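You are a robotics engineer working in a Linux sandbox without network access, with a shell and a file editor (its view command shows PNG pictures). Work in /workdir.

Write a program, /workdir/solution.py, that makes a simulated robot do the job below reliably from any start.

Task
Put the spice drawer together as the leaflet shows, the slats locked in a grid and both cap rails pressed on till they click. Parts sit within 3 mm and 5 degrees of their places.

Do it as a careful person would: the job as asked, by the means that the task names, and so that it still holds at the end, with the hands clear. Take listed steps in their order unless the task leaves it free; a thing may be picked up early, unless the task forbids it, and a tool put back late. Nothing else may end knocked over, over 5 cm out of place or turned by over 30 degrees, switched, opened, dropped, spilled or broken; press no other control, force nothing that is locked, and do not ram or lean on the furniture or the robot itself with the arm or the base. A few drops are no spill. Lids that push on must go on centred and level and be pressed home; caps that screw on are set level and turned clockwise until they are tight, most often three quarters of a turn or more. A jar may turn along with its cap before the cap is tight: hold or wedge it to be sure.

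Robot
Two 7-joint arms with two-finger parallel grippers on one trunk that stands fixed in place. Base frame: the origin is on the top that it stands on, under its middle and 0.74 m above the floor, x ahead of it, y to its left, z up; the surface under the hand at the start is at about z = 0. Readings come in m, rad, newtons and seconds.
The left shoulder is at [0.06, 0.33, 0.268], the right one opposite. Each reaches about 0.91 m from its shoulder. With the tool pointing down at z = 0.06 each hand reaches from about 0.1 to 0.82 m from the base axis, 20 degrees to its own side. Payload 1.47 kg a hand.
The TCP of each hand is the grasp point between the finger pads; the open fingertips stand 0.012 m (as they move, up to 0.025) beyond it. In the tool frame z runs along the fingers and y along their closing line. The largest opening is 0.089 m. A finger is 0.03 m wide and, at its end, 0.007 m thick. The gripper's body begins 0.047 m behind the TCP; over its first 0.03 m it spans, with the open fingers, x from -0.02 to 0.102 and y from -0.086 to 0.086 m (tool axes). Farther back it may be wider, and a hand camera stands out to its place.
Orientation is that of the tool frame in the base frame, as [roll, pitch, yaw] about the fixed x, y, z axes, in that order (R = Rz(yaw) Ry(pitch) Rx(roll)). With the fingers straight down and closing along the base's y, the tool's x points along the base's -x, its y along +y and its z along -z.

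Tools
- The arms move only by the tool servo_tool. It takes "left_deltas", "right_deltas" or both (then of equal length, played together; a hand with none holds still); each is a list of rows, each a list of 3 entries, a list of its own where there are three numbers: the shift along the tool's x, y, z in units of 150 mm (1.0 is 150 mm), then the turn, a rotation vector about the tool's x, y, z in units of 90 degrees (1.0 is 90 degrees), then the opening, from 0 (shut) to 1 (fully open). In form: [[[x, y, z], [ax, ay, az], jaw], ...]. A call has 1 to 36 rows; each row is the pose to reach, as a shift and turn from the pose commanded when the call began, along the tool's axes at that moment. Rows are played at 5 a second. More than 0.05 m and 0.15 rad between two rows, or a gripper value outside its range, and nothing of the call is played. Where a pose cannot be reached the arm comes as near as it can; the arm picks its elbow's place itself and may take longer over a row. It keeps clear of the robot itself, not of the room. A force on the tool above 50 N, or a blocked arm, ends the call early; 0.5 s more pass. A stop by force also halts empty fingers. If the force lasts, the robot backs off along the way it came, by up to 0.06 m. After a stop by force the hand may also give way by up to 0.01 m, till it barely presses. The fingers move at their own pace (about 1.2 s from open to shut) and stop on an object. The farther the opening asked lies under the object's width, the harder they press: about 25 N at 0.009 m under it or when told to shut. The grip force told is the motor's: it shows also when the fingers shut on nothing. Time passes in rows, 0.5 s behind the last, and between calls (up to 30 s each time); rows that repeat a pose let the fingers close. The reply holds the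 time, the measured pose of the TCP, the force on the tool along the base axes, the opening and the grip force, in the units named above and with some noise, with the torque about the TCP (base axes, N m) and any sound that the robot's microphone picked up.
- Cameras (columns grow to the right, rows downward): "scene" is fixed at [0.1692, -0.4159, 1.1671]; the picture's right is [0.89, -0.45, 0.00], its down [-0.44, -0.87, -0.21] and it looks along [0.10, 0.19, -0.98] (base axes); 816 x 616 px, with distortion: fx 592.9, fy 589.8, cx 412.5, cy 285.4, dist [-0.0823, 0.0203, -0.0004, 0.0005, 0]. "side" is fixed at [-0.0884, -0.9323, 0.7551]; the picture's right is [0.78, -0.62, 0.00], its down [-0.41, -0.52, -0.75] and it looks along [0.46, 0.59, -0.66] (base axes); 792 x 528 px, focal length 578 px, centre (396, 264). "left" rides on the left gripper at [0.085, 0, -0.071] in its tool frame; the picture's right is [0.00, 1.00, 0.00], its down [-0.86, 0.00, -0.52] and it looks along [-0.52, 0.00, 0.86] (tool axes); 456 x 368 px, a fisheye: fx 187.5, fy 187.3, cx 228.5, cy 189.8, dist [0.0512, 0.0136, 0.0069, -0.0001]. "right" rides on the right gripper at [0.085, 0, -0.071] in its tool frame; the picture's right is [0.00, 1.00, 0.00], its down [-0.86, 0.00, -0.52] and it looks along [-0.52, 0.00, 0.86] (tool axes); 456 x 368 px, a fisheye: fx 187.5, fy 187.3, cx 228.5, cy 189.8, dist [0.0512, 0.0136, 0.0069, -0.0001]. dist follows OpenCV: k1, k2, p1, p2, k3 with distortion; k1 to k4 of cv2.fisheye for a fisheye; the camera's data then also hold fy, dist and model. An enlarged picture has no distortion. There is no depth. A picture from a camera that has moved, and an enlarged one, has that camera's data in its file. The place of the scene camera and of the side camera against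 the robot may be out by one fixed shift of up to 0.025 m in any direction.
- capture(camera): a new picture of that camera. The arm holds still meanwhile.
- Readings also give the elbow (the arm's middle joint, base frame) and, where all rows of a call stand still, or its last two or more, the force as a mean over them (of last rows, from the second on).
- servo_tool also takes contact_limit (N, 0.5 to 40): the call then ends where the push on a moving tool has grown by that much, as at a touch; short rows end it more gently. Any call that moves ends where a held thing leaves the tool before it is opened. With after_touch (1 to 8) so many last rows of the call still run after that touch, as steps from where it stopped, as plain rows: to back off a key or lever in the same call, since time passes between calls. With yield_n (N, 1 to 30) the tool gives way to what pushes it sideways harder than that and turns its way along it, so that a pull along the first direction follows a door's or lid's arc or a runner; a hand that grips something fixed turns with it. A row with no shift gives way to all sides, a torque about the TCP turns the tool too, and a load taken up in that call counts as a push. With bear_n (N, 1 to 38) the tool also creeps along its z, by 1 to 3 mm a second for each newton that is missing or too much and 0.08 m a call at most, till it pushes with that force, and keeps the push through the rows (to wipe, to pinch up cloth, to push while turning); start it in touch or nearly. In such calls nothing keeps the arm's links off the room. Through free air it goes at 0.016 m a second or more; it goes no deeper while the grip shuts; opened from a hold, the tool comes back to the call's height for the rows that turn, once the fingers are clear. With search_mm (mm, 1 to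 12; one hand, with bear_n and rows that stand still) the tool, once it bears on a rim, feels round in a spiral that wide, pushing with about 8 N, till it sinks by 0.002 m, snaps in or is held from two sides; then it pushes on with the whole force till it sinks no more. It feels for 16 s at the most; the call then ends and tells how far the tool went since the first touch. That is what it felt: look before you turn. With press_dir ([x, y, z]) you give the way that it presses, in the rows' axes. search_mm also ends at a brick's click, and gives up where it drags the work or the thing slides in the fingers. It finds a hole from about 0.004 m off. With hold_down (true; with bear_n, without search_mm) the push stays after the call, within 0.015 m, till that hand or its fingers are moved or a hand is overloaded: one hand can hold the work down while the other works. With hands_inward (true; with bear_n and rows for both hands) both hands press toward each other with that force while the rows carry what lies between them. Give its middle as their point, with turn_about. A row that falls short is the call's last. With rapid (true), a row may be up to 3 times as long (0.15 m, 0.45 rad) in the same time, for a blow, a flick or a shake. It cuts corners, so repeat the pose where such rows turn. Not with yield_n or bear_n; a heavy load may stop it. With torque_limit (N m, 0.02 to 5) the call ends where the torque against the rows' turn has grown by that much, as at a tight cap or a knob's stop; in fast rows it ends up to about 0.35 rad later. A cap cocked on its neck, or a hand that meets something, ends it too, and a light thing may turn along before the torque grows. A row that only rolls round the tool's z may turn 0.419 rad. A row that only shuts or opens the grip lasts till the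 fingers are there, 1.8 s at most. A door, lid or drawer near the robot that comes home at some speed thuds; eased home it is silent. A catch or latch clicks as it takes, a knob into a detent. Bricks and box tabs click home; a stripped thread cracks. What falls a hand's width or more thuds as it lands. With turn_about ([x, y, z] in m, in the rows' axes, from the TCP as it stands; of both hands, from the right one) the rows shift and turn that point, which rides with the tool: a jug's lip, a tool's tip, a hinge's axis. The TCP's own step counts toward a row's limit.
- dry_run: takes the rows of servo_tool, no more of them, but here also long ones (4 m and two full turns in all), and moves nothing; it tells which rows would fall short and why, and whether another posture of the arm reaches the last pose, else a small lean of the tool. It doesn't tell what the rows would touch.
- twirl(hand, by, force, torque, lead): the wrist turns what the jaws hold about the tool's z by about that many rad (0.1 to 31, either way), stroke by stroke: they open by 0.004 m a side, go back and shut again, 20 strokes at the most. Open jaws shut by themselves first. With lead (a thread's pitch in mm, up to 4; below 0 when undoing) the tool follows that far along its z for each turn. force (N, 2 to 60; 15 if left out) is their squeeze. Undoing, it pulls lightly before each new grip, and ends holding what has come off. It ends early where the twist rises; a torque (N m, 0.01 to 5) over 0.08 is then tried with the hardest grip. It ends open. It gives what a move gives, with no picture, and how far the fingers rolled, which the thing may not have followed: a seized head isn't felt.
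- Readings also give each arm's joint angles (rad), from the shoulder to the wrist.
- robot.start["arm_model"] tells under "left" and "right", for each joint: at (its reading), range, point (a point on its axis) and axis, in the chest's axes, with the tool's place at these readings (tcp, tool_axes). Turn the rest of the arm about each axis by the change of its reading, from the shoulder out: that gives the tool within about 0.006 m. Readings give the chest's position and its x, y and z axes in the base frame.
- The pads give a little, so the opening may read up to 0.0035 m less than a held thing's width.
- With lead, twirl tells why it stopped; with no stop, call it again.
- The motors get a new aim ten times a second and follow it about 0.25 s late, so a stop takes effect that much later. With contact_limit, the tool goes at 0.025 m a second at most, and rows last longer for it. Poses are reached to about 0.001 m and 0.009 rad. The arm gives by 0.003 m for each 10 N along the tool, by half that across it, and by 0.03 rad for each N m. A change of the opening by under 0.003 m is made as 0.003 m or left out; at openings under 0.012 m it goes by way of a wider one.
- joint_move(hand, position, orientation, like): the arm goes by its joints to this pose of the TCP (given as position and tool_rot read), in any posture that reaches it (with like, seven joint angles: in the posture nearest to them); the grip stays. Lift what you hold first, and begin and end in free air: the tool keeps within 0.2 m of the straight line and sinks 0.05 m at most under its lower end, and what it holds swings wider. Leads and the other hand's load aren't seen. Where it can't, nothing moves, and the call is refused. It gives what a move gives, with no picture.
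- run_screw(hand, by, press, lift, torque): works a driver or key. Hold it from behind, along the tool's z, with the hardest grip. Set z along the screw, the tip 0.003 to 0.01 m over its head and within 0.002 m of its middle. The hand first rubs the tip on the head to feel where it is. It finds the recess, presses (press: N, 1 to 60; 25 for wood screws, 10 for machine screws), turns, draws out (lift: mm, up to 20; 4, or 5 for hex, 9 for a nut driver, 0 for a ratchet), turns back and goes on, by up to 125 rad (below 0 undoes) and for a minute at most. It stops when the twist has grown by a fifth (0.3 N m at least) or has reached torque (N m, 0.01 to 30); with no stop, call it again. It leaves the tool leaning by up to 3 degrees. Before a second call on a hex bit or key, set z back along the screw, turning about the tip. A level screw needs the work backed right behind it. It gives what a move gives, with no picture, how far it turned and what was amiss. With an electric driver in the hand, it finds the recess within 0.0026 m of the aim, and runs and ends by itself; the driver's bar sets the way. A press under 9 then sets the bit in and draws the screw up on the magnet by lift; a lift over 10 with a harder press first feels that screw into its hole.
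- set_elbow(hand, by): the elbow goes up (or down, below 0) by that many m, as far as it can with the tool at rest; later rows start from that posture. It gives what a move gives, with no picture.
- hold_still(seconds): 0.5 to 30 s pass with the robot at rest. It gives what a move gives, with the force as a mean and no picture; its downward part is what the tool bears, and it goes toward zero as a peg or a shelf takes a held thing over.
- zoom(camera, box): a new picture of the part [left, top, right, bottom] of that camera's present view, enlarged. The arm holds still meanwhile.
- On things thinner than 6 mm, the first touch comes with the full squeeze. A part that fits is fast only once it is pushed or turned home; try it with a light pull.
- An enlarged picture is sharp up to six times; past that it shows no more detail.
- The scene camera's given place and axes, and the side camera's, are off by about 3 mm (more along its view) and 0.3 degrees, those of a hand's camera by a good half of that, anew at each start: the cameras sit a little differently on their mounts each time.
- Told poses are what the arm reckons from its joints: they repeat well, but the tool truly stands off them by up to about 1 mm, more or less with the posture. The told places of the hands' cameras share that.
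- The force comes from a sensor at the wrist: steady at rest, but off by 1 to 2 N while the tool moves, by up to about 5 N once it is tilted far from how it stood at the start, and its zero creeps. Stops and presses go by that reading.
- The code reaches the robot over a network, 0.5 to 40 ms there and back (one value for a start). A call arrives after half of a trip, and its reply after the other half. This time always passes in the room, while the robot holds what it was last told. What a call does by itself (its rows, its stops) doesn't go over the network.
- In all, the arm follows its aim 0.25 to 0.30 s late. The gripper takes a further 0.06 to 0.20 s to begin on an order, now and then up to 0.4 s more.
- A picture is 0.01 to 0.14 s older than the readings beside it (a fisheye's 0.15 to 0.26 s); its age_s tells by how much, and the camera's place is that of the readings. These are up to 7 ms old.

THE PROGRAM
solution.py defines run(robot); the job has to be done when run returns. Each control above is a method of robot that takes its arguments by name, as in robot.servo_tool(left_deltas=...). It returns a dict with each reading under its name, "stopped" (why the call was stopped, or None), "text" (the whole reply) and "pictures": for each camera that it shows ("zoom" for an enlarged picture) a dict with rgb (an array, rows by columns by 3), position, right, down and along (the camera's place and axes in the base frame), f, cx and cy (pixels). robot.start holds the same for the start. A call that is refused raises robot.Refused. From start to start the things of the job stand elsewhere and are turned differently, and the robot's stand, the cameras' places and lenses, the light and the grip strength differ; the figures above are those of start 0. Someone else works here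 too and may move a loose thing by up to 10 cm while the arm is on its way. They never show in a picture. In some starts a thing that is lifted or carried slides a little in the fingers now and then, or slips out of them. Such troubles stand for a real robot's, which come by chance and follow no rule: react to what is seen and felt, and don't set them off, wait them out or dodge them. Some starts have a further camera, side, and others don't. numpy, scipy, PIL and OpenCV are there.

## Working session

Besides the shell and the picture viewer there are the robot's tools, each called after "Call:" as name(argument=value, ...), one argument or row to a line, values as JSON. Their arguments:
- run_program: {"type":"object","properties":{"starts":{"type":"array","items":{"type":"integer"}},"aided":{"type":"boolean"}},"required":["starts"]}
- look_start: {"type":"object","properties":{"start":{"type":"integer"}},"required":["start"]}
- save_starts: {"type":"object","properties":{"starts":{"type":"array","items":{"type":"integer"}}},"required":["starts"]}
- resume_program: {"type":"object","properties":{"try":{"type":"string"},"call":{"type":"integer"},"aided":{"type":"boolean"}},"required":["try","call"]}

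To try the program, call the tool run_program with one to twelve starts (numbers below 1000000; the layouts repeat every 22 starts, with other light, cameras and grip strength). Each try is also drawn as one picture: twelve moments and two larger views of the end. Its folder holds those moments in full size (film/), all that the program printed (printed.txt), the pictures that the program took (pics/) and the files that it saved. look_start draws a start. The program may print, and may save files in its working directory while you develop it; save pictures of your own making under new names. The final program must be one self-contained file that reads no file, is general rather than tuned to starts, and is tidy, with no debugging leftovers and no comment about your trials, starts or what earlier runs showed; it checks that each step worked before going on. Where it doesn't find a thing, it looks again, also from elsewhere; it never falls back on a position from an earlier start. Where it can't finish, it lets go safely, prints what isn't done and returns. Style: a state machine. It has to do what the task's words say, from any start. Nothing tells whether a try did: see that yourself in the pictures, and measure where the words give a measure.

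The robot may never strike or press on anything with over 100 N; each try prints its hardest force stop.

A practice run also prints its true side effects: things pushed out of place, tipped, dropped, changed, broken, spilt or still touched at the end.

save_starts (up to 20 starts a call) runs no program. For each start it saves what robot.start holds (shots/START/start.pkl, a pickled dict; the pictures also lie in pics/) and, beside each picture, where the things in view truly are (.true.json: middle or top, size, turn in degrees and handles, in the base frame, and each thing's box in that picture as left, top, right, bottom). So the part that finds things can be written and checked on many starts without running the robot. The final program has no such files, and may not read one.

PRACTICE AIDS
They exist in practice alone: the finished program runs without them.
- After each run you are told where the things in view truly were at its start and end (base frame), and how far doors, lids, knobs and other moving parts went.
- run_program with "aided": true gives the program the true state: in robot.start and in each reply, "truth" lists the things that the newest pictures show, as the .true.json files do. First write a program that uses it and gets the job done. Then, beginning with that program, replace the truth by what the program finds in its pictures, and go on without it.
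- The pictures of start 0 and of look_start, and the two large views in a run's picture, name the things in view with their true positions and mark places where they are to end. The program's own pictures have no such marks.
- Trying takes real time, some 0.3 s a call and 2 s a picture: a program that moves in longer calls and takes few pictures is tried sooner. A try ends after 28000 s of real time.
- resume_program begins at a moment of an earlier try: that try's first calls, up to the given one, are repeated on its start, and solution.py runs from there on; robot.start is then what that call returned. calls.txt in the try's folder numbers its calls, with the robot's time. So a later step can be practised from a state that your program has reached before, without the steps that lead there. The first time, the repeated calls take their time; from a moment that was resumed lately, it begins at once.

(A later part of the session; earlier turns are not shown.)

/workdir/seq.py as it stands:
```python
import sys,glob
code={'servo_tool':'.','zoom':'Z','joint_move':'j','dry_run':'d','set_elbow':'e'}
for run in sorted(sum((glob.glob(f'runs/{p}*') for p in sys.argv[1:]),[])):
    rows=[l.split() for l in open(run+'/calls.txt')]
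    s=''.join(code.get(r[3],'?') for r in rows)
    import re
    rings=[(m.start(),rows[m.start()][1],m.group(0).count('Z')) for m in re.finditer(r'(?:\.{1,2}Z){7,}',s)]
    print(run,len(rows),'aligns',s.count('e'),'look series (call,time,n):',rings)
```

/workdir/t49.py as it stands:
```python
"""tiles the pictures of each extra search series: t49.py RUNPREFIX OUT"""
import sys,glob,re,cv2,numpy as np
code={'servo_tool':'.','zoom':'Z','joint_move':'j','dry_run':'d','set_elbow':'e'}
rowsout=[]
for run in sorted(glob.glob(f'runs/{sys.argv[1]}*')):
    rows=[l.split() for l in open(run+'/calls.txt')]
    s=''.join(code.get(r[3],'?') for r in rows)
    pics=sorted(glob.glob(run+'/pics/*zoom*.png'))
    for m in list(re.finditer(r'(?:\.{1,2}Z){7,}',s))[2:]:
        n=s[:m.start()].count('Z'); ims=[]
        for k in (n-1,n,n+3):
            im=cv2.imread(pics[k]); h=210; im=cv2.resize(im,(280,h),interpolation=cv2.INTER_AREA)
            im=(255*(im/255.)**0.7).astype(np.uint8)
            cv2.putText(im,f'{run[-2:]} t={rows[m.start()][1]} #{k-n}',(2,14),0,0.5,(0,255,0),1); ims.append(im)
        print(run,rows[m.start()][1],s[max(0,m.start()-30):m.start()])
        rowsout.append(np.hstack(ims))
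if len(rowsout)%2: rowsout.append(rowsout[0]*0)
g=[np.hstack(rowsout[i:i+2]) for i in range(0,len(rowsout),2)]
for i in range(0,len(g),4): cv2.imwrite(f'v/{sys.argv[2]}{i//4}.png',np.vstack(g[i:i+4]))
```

View /workdir/v/s55_0.png

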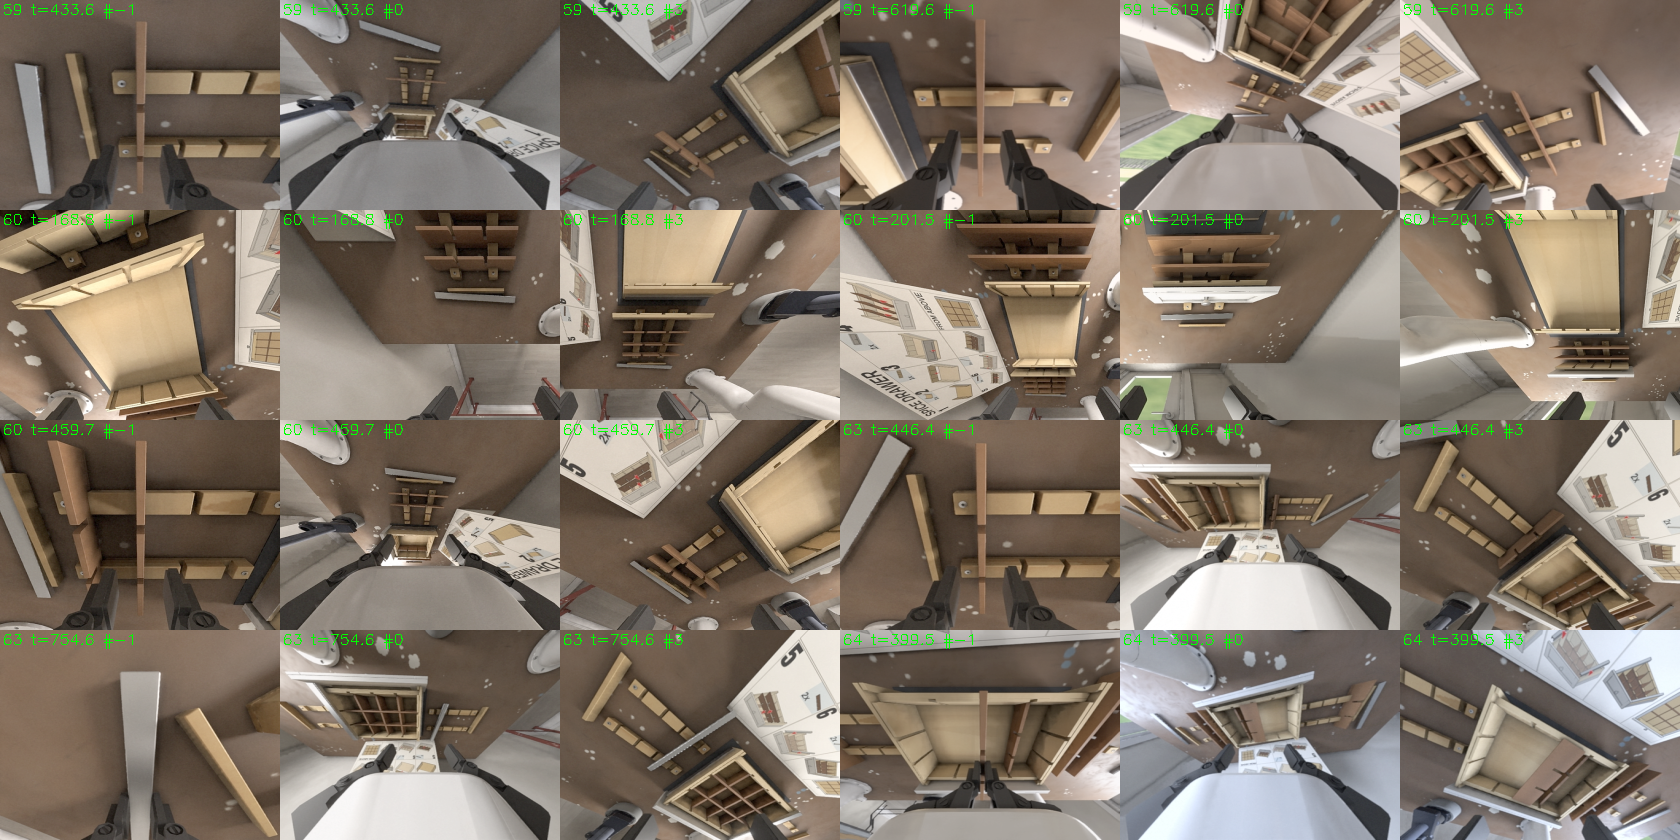

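View /workdir/v/s55_1.png

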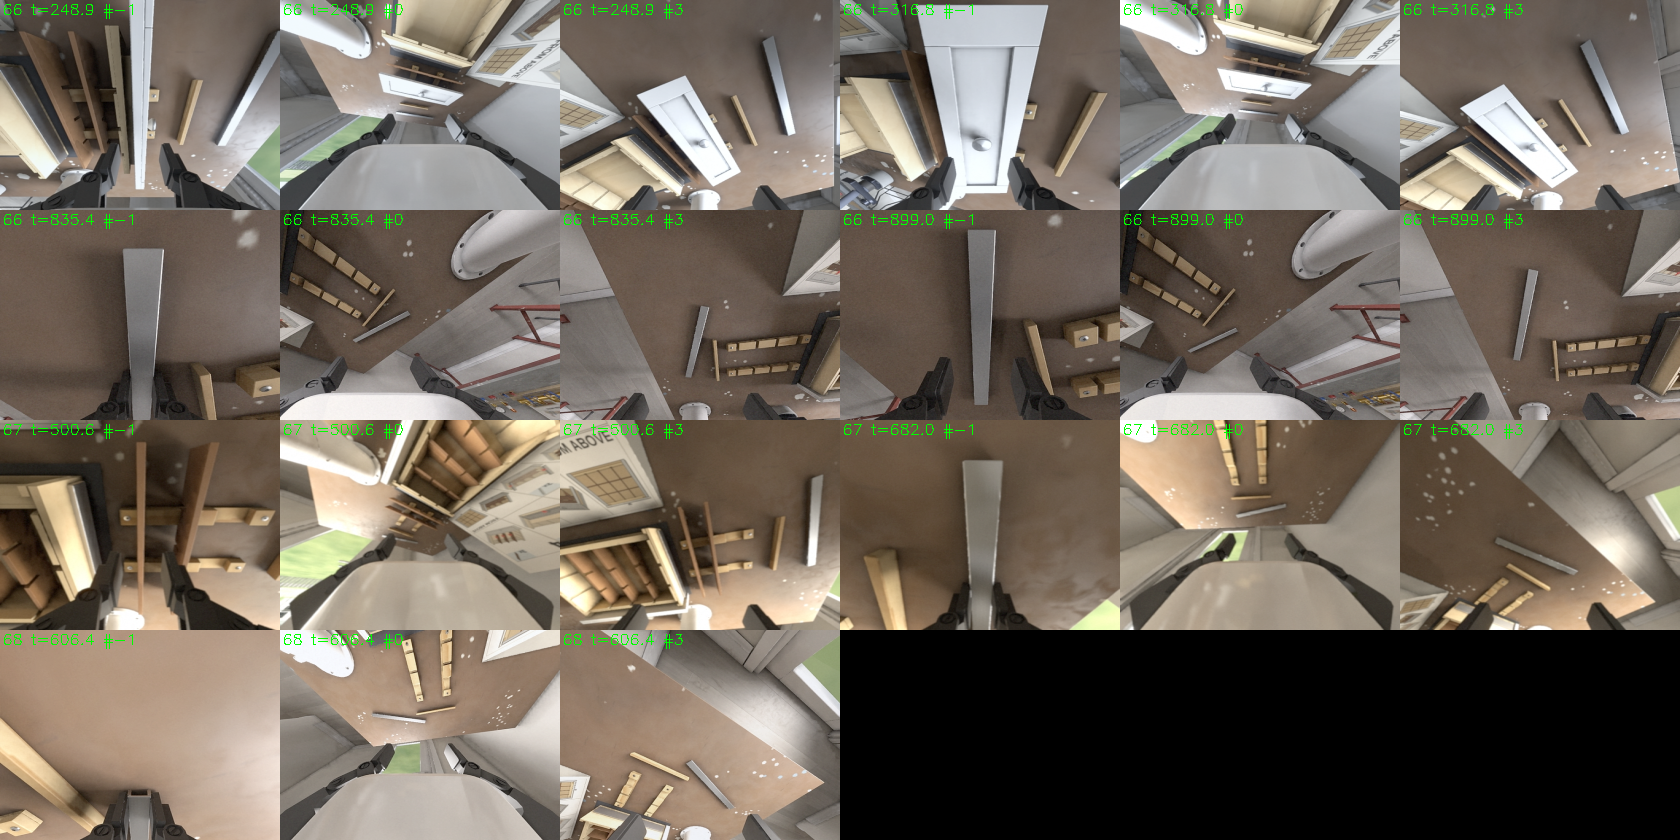

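Call:
run_program(
  starts=[69,70,71,72,73,74,75,76,77,78,79,80],
)

```text
start 69: the program ran to its end; ended at 801 s after 443 calls; force stops 0; side effects: none; picture: runs/056_start69/film.png
truly, at the start (base frame, m): drawer back panel middle [0.33, 0.025, 0.04], turned -180.0 degrees; spice drawer front middle [0.404, -0.672, 0.05], turned 0.0 degrees; short divider slat middle [0.33, 0.078, 0.032], turned 0.0 degrees; short divider slat middle [0.33, 0.126, 0.032], turned 0.0 degrees; short divider slat middle [0.33, 0.174, 0.032], turned 0.0 degrees; long divider slat middle [0.33, -0.385, 0.032], turned 0.0 degrees; long divider slat middle [0.33, -0.433, 0.032], turned 0.0 degrees; cap rail middle [0.232, 0.268, 0.007], turned -88.0 degrees; cap rail middle [0.437, -0.561, 0.007], turned -94.0 degrees; drawer leaflet middle [0.608, -0.163, 0.133], turned -89.0 degrees; drawer frame middle [0.315, -0.18, 0.046], turned -90.0 degrees
truly, at the end (base frame, m): drawer back panel middle [0.42, -0.18, 0.043], turned 90.0 degrees; spice drawer front middle [0.189, -0.181, 0.058], turned -90.0 degrees; short divider slat middle [0.315, -0.247, 0.035], turned 0.0 degrees; short divider slat middle [0.315, -0.18, 0.035], turned 0.0 degrees; short divider slat middle [0.315, -0.113, 0.035], turned 0.0 degrees; long divider slat middle [0.349, -0.18, 0.035], turned 90.0 degrees; long divider slat middle [0.282, -0.18, 0.035], turned 90.0 degrees; cap rail middle [0.315, -0.042, 0.086], turned -90.0 degrees; cap rail middle [0.315, -0.318, 0.086], turned -90.0 degrees
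The drawer is assembled.

start 70: the program ran to its end; ended at 727 s after 411 calls; force stops 0; side effects: none; picture: runs/056_start70/film.png
truly, at the start (base frame, m): drawer back panel middle [0.33, 0.025, 0.04], turned -180.0 degrees; spice drawer front middle [0.33, -0.499, 0.055], turned 0.0 degrees; short divider slat middle [0.33, 0.078, 0.032], turned 0.0 degrees; short divider slat middle [0.33, 0.126, 0.032], turned 0.0 degrees; short divider slat middle [0.33, 0.174, 0.032], turned 0.0 degrees; long divider slat middle [0.33, -0.385, 0.032], turned 0.0 degrees; long divider slat middle [0.33, -0.433, 0.032], turned 0.0 degrees; cap rail middle [0.291, 0.315, 0.007], turned 123.0 degrees; cap rail middle [0.414, -0.619, 0.007], turned 93.0 degrees; drawer leaflet middle [0.59, -0.154, 0.133], turned -93.0 degrees; drawer frame middle [0.315, -0.18, 0.046], turned -90.0 degrees
truly, at the end (base frame, m): drawer back panel middle [0.419, -0.18, 0.043], turned 90.0 degrees; spice drawer front middle [0.189, -0.18, 0.058], turned -90.0 degrees; short divider slat middle [0.315, -0.247, 0.035], turned 0.0 degrees; short divider slat middle [0.315, -0.18, 0.035], turned 0.0 degrees; short divider slat middle [0.316, -0.113, 0.035], turned 0.0 degrees; long divider slat middle [0.349, -0.18, 0.035], turned 90.0 degrees; long divider slat middle [0.282, -0.18, 0.035], turned 90.0 degrees; cap rail middle [0.315, -0.042, 0.086], turned 90.0 degrees; cap rail middle [0.315, -0.318, 0.086], turned 90.0 degrees
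The drawer is assembled.

start 71: the program ran to its end; ended at 781 s after 437 calls; force stops 0; side effects: none; picture: runs/056_start71/film.png
truly, at the start (base frame, m): drawer back panel middle [0.33, 0.025, 0.04], turned -180.0 degrees; spice drawer front middle [0.33, -0.499, 0.055], turned 0.0 degrees; short divider slat middle [0.33, 0.078, 0.032], turned 0.0 degrees; short divider slat middle [0.33, 0.126, 0.032], turned 0.0 degrees; short divider slat middle [0.33, 0.174, 0.032], turned 0.0 degrees; long divider slat middle [0.33, -0.385, 0.032], turned 0.0 degrees; long divider slat middle [0.33, -0.433, 0.032], turned 0.0 degrees; cap rail middle [0.329, 0.277, 0.007], turned 110.0 degrees; cap rail middle [0.31, -0.653, 0.007], turned 60.0 degrees; drawer leaflet middle [0.592, -0.202, 0.133], turned -87.0 degrees; drawer frame middle [0.315, -0.18, 0.046], turned -90.0 degrees
truly, at the end (base frame, m): drawer back panel middle [0.419, -0.181, 0.043], turned 90.0 degrees; spice drawer front middle [0.188, -0.179, 0.058], turned -90.0 degrees; short divider slat middle [0.315, -0.247, 0.035], turned 0.0 degrees; short divider slat middle [0.315, -0.18, 0.035], turned 0.0 degrees; short divider slat middle [0.315, -0.113, 0.035], turned 0.0 degrees; long divider slat middle [0.349, -0.18, 0.035], turned 90.0 degrees; long divider slat middle [0.281, -0.18, 0.035], turned 90.0 degrees; cap rail middle [0.315, -0.042, 0.086], turned 90.0 degrees; cap rail middle [0.314, -0.318, 0.086], turned 90.0 degrees
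The drawer is assembled.

start 72: the program ran to its end; ended at 739 s after 420 calls; force stops 0; side effects: none; picture: runs/056_start72/film.png
truly, at the start (base frame, m): drawer back panel middle [0.33, 0.025, 0.04], turned -180.0 degrees; spice drawer front middle [0.33, -0.499, 0.055], turned 0.0 degrees; short divider slat middle [0.33, 0.078, 0.032], turned 0.0 degrees; short divider slat middle [0.33, 0.126, 0.032], turned 0.0 degrees; short divider slat middle [0.33, 0.174, 0.032], turned 0.0 degrees; long divider slat middle [0.33, -0.385, 0.032], turned 0.0 degrees; long divider slat middle [0.33, -0.433, 0.032], turned 0.0 degrees; cap rail middle [0.383, 0.297, 0.007], turned 116.0 degrees; cap rail middle [0.316, -0.663, 0.007], turned -70.0 degrees; drawer frame middle [0.315, -0.18, 0.046], turned -90.0 degrees; drawer leaflet middle [0.605, -0.185, 0.133], turned -87.0 degrees
truly, at the end (base frame, m): drawer back panel middle [0.419, -0.18, 0.043], turned 90.0 degrees; spice drawer front middle [0.189, -0.179, 0.058], turned -90.0 degrees; short divider slat middle [0.315, -0.247, 0.035], turned 0.0 degrees; short divider slat middle [0.315, -0.18, 0.035], turned 0.0 degrees; short divider slat middle [0.315, -0.113, 0.035], turned 0.0 degrees; long divider slat middle [0.349, -0.18, 0.035], turned 90.0 degrees; long divider slat middle [0.282, -0.179, 0.035], turned 90.0 degrees; cap rail middle [0.315, -0.042, 0.086], turned 90.0 degrees; cap rail middle [0.315, -0.318, 0.086], turned -90.0 degrees
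The drawer is assembled.

start 73: the program ran to its end; ended at 812 s after 465 calls; force stops 0; side effects: none; picture: runs/056_start73/film.png
truly, at the start (base frame, m): drawer back panel middle [0.33, 0.025, 0.04], turned -180.0 degrees; spice drawer front middle [0.33, -0.499, 0.055], turned 0.0 degrees; short divider slat middle [0.33, 0.078, 0.032], turned 0.0 degrees; short divider slat middle [0.33, 0.126, 0.032], turned 0.0 degrees; short divider slat middle [0.33, 0.174, 0.032], turned 0.0 degrees; long divider slat middle [0.33, -0.385, 0.032], turned 0.0 degrees; long divider slat middle [0.33, -0.433, 0.032], turned 0.0 degrees; cap rail middle [0.245, 0.27, 0.007], turned 85.0 degrees; cap rail middle [0.261, -0.637, 0.007], turned 87.0 degrees; drawer leaflet middle [0.591, -0.107, 0.133], turned -88.0 degrees; drawer frame middle [0.315, -0.18, 0.046], turned -90.0 degrees
truly, at the end (base frame, m): drawer back panel middle [0.419, -0.18, 0.043], turned 90.0 degrees; spice drawer front middle [0.189, -0.179, 0.058], turned -90.0 degrees; short divider slat middle [0.315, -0.246, 0.035], turned 0.0 degrees; short divider slat middle [0.315, -0.179, 0.035], turned 0.0 degrees; short divider slat middle [0.315, -0.112, 0.035], turned 0.0 degrees; long divider slat middle [0.349, -0.179, 0.035], turned 90.0 degrees; long divider slat middle [0.281, -0.179, 0.035], turned 90.0 degrees; cap rail middle [0.315, -0.042, 0.086], turned -90.0 degrees; cap rail middle [0.315, -0.318, 0.086], turned 90.0 degrees
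The drawer is assembled.

start 74: the program ran to its end; ended at 782 s after 439 calls; force stops 0; side effects: none; picture: runs/056_start74/film.png
truly, at the start (base frame, m): drawer back panel middle [0.33, 0.025, 0.04], turned 180.0 degrees; spice drawer front middle [0.33, -0.499, 0.055], turned 0.0 degrees; short divider slat middle [0.33, 0.078, 0.032], turned 0.0 degrees; short divider slat middle [0.33, 0.126, 0.032], turned 0.0 degrees; short divider slat middle [0.33, 0.174, 0.032], turned 0.0 degrees; long divider slat middle [0.33, -0.385, 0.032], turned 0.0 degrees; long divider slat middle [0.33, -0.433, 0.032], turned 0.0 degrees; cap rail middle [0.35, 0.315, 0.007], turned 91.0 degrees; cap rail middle [0.337, -0.668, 0.007], turned -59.0 degrees; drawer leaflet middle [0.586, -0.13, 0.133], turned -91.0 degrees; drawer frame middle [0.315, -0.18, 0.046], turned -90.0 degrees
truly, at the end (base frame, m): drawer back panel middle [0.419, -0.181, 0.043], turned 90.0 degrees; spice drawer front middle [0.189, -0.18, 0.058], turned -90.0 degrees; short divider slat middle [0.315, -0.248, 0.035], turned 0.0 degrees; short divider slat middle [0.315, -0.181, 0.035], turned 0.0 degrees; short divider slat middle [0.315, -0.113, 0.035], turned 0.0 degrees; long divider slat middle [0.349, -0.18, 0.035], turned 90.0 degrees; long divider slat middle [0.282, -0.18, 0.035], turned 90.0 degrees; cap rail middle [0.315, -0.042, 0.086], turned 90.0 degrees; cap rail middle [0.315, -0.318, 0.086], turned -90.0 degrees
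The drawer is assembled.

start 75: the program ran to its end; ended at 784 s after 441 calls; force stops 0; side effects: none; picture: runs/056_start75/film.png
truly, at the start (base frame, m): drawer back panel middle [0.33, 0.025, 0.04], turned -180.0 degrees; spice drawer front middle [0.33, -0.499, 0.055], turned 0.0 degrees; short divider slat middle [0.33, 0.078, 0.032], turned 0.0 degrees; short divider slat middle [0.33, 0.126, 0.032], turned 0.0 degrees; short divider slat middle [0.33, 0.174, 0.032], turned 0.0 degrees; long divider slat middle [0.33, -0.385, 0.032], turned 0.0 degrees; long divider slat middle [0.33, -0.433, 0.032], turned 0.0 degrees; cap rail middle [0.33, 0.326, 0.007], turned -109.0 degrees; cap rail middle [0.255, -0.63, 0.007], turned -98.0 degrees; drawer leaflet middle [0.59, -0.069, 0.133], turned -88.0 degrees; drawer frame middle [0.315, -0.18, 0.046], turned -90.0 degrees
truly, at the end (base frame, m): drawer back panel middle [0.419, -0.181, 0.043], turned 90.0 degrees; spice drawer front middle [0.188, -0.179, 0.058], turned -90.0 degrees; short divider slat middle [0.315, -0.247, 0.035], turned 0.0 degrees; short divider slat middle [0.315, -0.18, 0.035], turned 0.0 degrees; short divider slat middle [0.315, -0.113, 0.035], turned 0.0 degrees; long divider slat middle [0.348, -0.18, 0.035], turned 90.0 degrees; long divider slat middle [0.281, -0.179, 0.035], turned 90.0 degrees; cap rail middle [0.315, -0.042, 0.086], turned -90.0 degrees; cap rail middle [0.315, -0.318, 0.086], turned -90.0 degrees
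The drawer is assembled.

start 76: the program ran to its end; ended at 845 s after 463 calls; force stops 0; side effects: none; picture: runs/056_start76/film.png
truly, at the start (base frame, m): drawer back panel middle [0.33, 0.025, 0.04], turned -180.0 degrees; spice drawer front middle [0.33, -0.499, 0.055], turned 0.0 degrees; short divider slat middle [0.33, 0.078, 0.032], turned 0.0 degrees; short divider slat middle [0.33, 0.126, 0.032], turned 0.0 degrees; short divider slat middle [0.33, 0.174, 0.032], turned 0.0 degrees; long divider slat middle [0.33, -0.385, 0.032], turned 0.0 degrees; long divider slat middle [0.33, -0.433, 0.032], turned 0.0 degrees; cap rail middle [0.38, 0.284, 0.007], turned -85.0 degrees; cap rail middle [0.3, -0.673, 0.007], turned 38.0 degrees; drawer leaflet middle [0.606, -0.055, 0.133], turned -94.0 degrees; drawer frame middle [0.315, -0.18, 0.046], turned -90.0 degrees
truly, at the end (base frame, m): drawer back panel middle [0.419, -0.179, 0.043], turned 90.0 degrees; spice drawer front middle [0.189, -0.18, 0.058], turned -90.0 degrees; short divider slat middle [0.315, -0.247, 0.035], turned 0.0 degrees; short divider slat middle [0.315, -0.18, 0.035], turned 0.0 degrees; short divider slat middle [0.315, -0.113, 0.035], turned 0.0 degrees; long divider slat middle [0.349, -0.18, 0.035], turned 90.0 degrees; long divider slat middle [0.282, -0.18, 0.035], turned 90.0 degrees; cap rail middle [0.315, -0.042, 0.086], turned -90.0 degrees; cap rail middle [0.315, -0.318, 0.086], turned 90.0 degrees
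The drawer is assembled.

start 77: the program ran to its end; ended at 823 s after 468 calls; force stops 0; side effects: none; picture: runs/056_start77/film.png
truly, at the start (base frame, m): drawer back panel middle [0.33, 0.025, 0.04], turned -180.0 degrees; spice drawer front middle [0.33, -0.499, 0.055], turned 0.0 degrees; short divider slat middle [0.33, 0.078, 0.032], turned 0.0 degrees; short divider slat middle [0.33, 0.126, 0.032], turned 0.0 degrees; short divider slat middle [0.33, 0.174, 0.032], turned 0.0 degrees; long divider slat middle [0.33, -0.385, 0.032], turned 0.0 degrees; long divider slat middle [0.33, -0.433, 0.032], turned 0.0 degrees; cap rail middle [0.386, 0.306, 0.007], turned 57.0 degrees; cap rail middle [0.326, -0.658, 0.007], turned -112.0 degrees; drawer frame middle [0.315, -0.18, 0.046], turned -90.0 degrees; drawer leaflet middle [0.596, -0.234, 0.133], turned -88.0 degrees
truly, at the end (base frame, m): drawer back panel middle [0.419, -0.181, 0.043], turned 90.0 degrees; spice drawer front middle [0.189, -0.18, 0.058], turned -90.0 degrees; short divider slat middle [0.315, -0.248, 0.035], turned 0.0 degrees; short divider slat middle [0.315, -0.18, 0.035], turned 0.0 degrees; short divider slat middle [0.315, -0.114, 0.035], turned 0.0 degrees; long divider slat middle [0.349, -0.181, 0.035], turned 90.0 degrees; long divider slat middle [0.282, -0.18, 0.035], turned 90.0 degrees; cap rail middle [0.315, -0.042, 0.086], turned 90.0 degrees; cap rail middle [0.315, -0.318, 0.086], turned -90.0 degrees
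The drawer is assembled.

start 78: the program ran to its end; ended at 1276 s after 687 calls; force stops 0; side effects: none; picture: runs/056_start78/film.png
truly, at the start (base frame, m): drawer back panel middle [0.33, 0.025, 0.04], turned 180.0 degrees; spice drawer front middle [0.33, -0.499, 0.055], turned 0.0 degrees; short divider slat middle [0.33, 0.078, 0.032], turned 0.0 degrees; short divider slat middle [0.33, 0.126, 0.032], turned 0.0 degrees; short divider slat middle [0.33, 0.174, 0.032], turned 0.0 degrees; long divider slat middle [0.33, -0.385, 0.032], turned 0.0 degrees; long divider slat middle [0.33, -0.433, 0.032], turned 0.0 degrees; cap rail middle [0.336, 0.303, 0.007], turned -57.0 degrees; cap rail middle [0.265, -0.621, 0.007], turned -102.0 degrees; drawer frame middle [0.315, -0.18, 0.046], turned -90.0 degrees; drawer leaflet middle [0.592, -0.159, 0.133], turned -90.0 degrees
truly, at the end (base frame, m): drawer back panel middle [0.419, -0.179, 0.043], turned 90.0 degrees; spice drawer front middle [0.189, -0.18, 0.058], turned -90.0 degrees; short divider slat middle [0.315, -0.247, 0.035], turned 0.0 degrees; short divider slat middle [0.315, -0.18, 0.035], turned -180.0 degrees; short divider slat middle [0.315, -0.113, 0.035], turned 0.0 degrees; long divider slat middle [0.349, -0.18, 0.035], turned 90.0 degrees; long divider slat middle [0.282, -0.18, 0.035], turned 90.0 degrees; cap rail middle [0.315, -0.042, 0.086], turned -90.0 degrees; cap rail middle [0.315, -0.318, 0.086], turned -90.0 degrees
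The drawer is assembled.

start 79: the program ran to its end; ended at 932 s after 504 calls; force stops 0; side effects: none; picture: runs/056_start79/film.png
truly, at the start (base frame, m): drawer back panel middle [0.33, 0.025, 0.04], turned -180.0 degrees; spice drawer front middle [0.33, -0.499, 0.055], turned 0.0 degrees; short divider slat middle [0.33, 0.078, 0.032], turned 0.0 degrees; short divider slat middle [0.33, 0.126, 0.032], turned 0.0 degrees; short divider slat middle [0.33, 0.174, 0.032], turned 0.0 degrees; long divider slat middle [0.33, -0.385, 0.032], turned 0.0 degrees; long divider slat middle [0.33, -0.433, 0.032], turned 0.0 degrees; cap rail middle [0.35, 0.251, 0.007], turned -95.0 degrees; cap rail middle [0.385, -0.622, 0.007], turned -83.0 degrees; drawer leaflet middle [0.599, -0.097, 0.133], turned -84.0 degrees; drawer frame middle [0.315, -0.18, 0.046], turned -90.0 degrees
truly, at the end (base frame, m): drawer back panel middle [0.419, -0.18, 0.043], turned 90.0 degrees; spice drawer front middle [0.188, -0.18, 0.058], turned -90.0 degrees; short divider slat middle [0.315, -0.247, 0.035], turned 0.0 degrees; short divider slat middle [0.315, -0.18, 0.035], turned 0.0 degrees; short divider slat middle [0.315, -0.113, 0.035], turned 0.0 degrees; long divider slat middle [0.348, -0.18, 0.035], turned 90.0 degrees; long divider slat middle [0.281, -0.18, 0.035], turned 90.0 degrees; cap rail middle [0.315, -0.042, 0.086], turned -90.0 degrees; cap rail middle [0.314, -0.318, 0.086], turned 90.0 degrees
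The drawer is assembled.

start 80: the program ran to its end; ended at 1308 s after 657 calls; force stops 0; side effects: none; picture: runs/056_start80/film.png
truly, at the start (base frame, m): drawer back panel middle [0.33, 0.025, 0.04], turned -180.0 degrees; spice drawer front middle [0.33, -0.499, 0.055], turned 0.0 degrees; short divider slat middle [0.33, 0.078, 0.032], turned 0.0 degrees; short divider slat middle [0.33, 0.126, 0.032], turned 0.0 degrees; short divider slat middle [0.33, 0.174, 0.032], turned 0.0 degrees; long divider slat middle [0.33, -0.385, 0.032], turned 0.0 degrees; long divider slat middle [0.33, -0.433, 0.032], turned 0.0 degrees; cap rail middle [0.293, 0.28, 0.007], turned 91.0 degrees; cap rail middle [0.362, -0.676, 0.007], turned 88.0 degrees; drawer leaflet middle [0.602, -0.094, 0.133], turned -88.0 degrees; drawer frame middle [0.315, -0.18, 0.046], turned -90.0 degrees
truly, at the end (base frame, m): drawer back panel middle [0.419, -0.181, 0.043], turned 90.0 degrees; spice drawer front middle [0.188, -0.18, 0.058], turned -90.0 degrees; short divider slat middle [0.315, -0.247, 0.035], turned 0.0 degrees; short divider slat middle [0.315, -0.113, 0.035], turned 180.0 degrees; short divider slat middle [0.315, -0.18, 0.035], turned 0.0 degrees; long divider slat middle [0.349, -0.18, 0.035], turned 90.0 degrees; long divider slat middle [0.282, -0.18, 0.035], turned 90.0 degrees; cap rail middle [0.315, -0.042, 0.086], turned 90.0 degrees; cap rail middle [0.315, -0.318, 0.086], turned 90.0 degrees
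The drawer is assembled.
```

```bash
cd /workdir && python seq.py 056_; python t49.py 056_ s56_; ls v/s56_*
```

```text
runs/056_start69 443 aligns 10 look series (call,time,n): [(4, '21.2', 7), (21, '54.2', 11), (328, '604.9', 7)]
runs/056_start70 411 aligns 9 look series (call,time,n): [(4, '20.4', 7), (21, '53.0', 11)]
runs/056_start71 437 aligns 9 look series (call,time,n): [(4, '21.2', 7), (21, '53.6', 11), (293, '541.4', 7)]
runs/056_start72 420 aligns 10 look series (call,time,n): [(4, '20.9', 7), (21, '53.4', 11)]
runs/056_start73 465 aligns 13 look series (call,time,n): [(4, '21.1', 7), (21, '53.9', 11)]
runs/056_start74 439 aligns 9 look series (call,time,n): [(4, '20.9', 7), (21, '53.3', 11), (374, '659.6', 7)]
runs/056_start75 441 aligns 10 look series (call,time,n): [(4, '20.6', 7), (21, '52.9', 11), (147, '310.2', 7)]
runs/056_start76 463 aligns 9 look series (call,time,n): [(4, '21.1', 7), (21, '54.0', 11), (184, '375.7', 7), (317, '598.9', 7)]
runs/056_start77 468 aligns 14 look series (call,time,n): [(4, '21.2', 7), (21, '54.1', 11), (151, '318.3', 7)]
runs/056_start78 687 aligns 14 look series (call,time,n): [(4, '21.0', 7), (21, '54.1', 11), (188, '394.9', 7), (239, '507.0', 7), (370, '729.9', 7), (401, '790.3', 7), (542, '1028.9', 7)]
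runs/056_start79 502 aligns 9 look series (call,time,n): [(4, '21.3', 7), (21, '54.3', 11), (148, '316.1', 7), (213, '429.9', 7)]
runs/056_start80 656 aligns 9 look series (call,time,n): [(4, '20.6', 7), (21, '53.8', 11), (186, '379.2', 7), (220, '461.6', 7), (239, '498.5', 7), (262, '550.3', 7), (279, '583.4', 7), (301, '636.1', 7), (363, '762.8', 7), (390, '831.5', 7), (474, '998.4', 7)]
runs/056_start69 604.9 ..................Z.Zjd.Z.....
runs/056_start71 541.4 ............Z.Zjd.Z...........
runs/056_start74 659.6 ...........Z.Zj.jd.Z..........
runs/056_start75 310.2 ..........Z.Zj.jd.Z...........
runs/056_start76 375.7 ...........Z.Zjd.Z............
runs/056_start76 598.9 ..................Z.Zjd.Z.....
runs/056_start77 318.3 ..........Z.Zj.jd.Z...........
runs/056_start78 394.9 ........Z.Zjd.Z..............j
runs/056_start78 507.0 ....d..d..Z..........j.j......
runs/056_start78 729.9 ...............d.Z............
runs/056_start78 790.3 .Z.Z.Z.Z.Z.Z.Zd..Z............
runs/056_start78 1028.9 ...........Z.Zjd.Z............
runs/056_start79 316.1 ..........Z.Zj.jd.Z...........
runs/056_start79 429.9 ............Z.Zd.Z............
runs/056_start80 379.2 ............Z.Zd.Z............
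runs/056_start80 461.6 Z.Z.Z.Z.Z.Zd.Z...............j
runs/056_start80 498.5 ..........j.Z.Z.Z.Z.Z.Z.Z.....
runs/056_start80 550.3 .Z.......Z.Z.Z.Z.Z.Z.Z.......j
runs/056_start80 583.4 Z.Z.Z.......j.Z.Z.Z.Z.Z.Z.Z..j
runs/056_start80 636.1 Z.Z.Z..j.Z.Z.Z.Z.Z.Z.Z.......j
runs/056_start80 762.8 .................Z.Zj........j
runs/056_start80 831.5 ..j.Z.Z.Z.Z.Z.Z.Zd............
runs/056_start80 998.4 .........Z.Zj..jd.Z...........
v/s56_0.png
v/s56_1.png
v/s56_2.png
```

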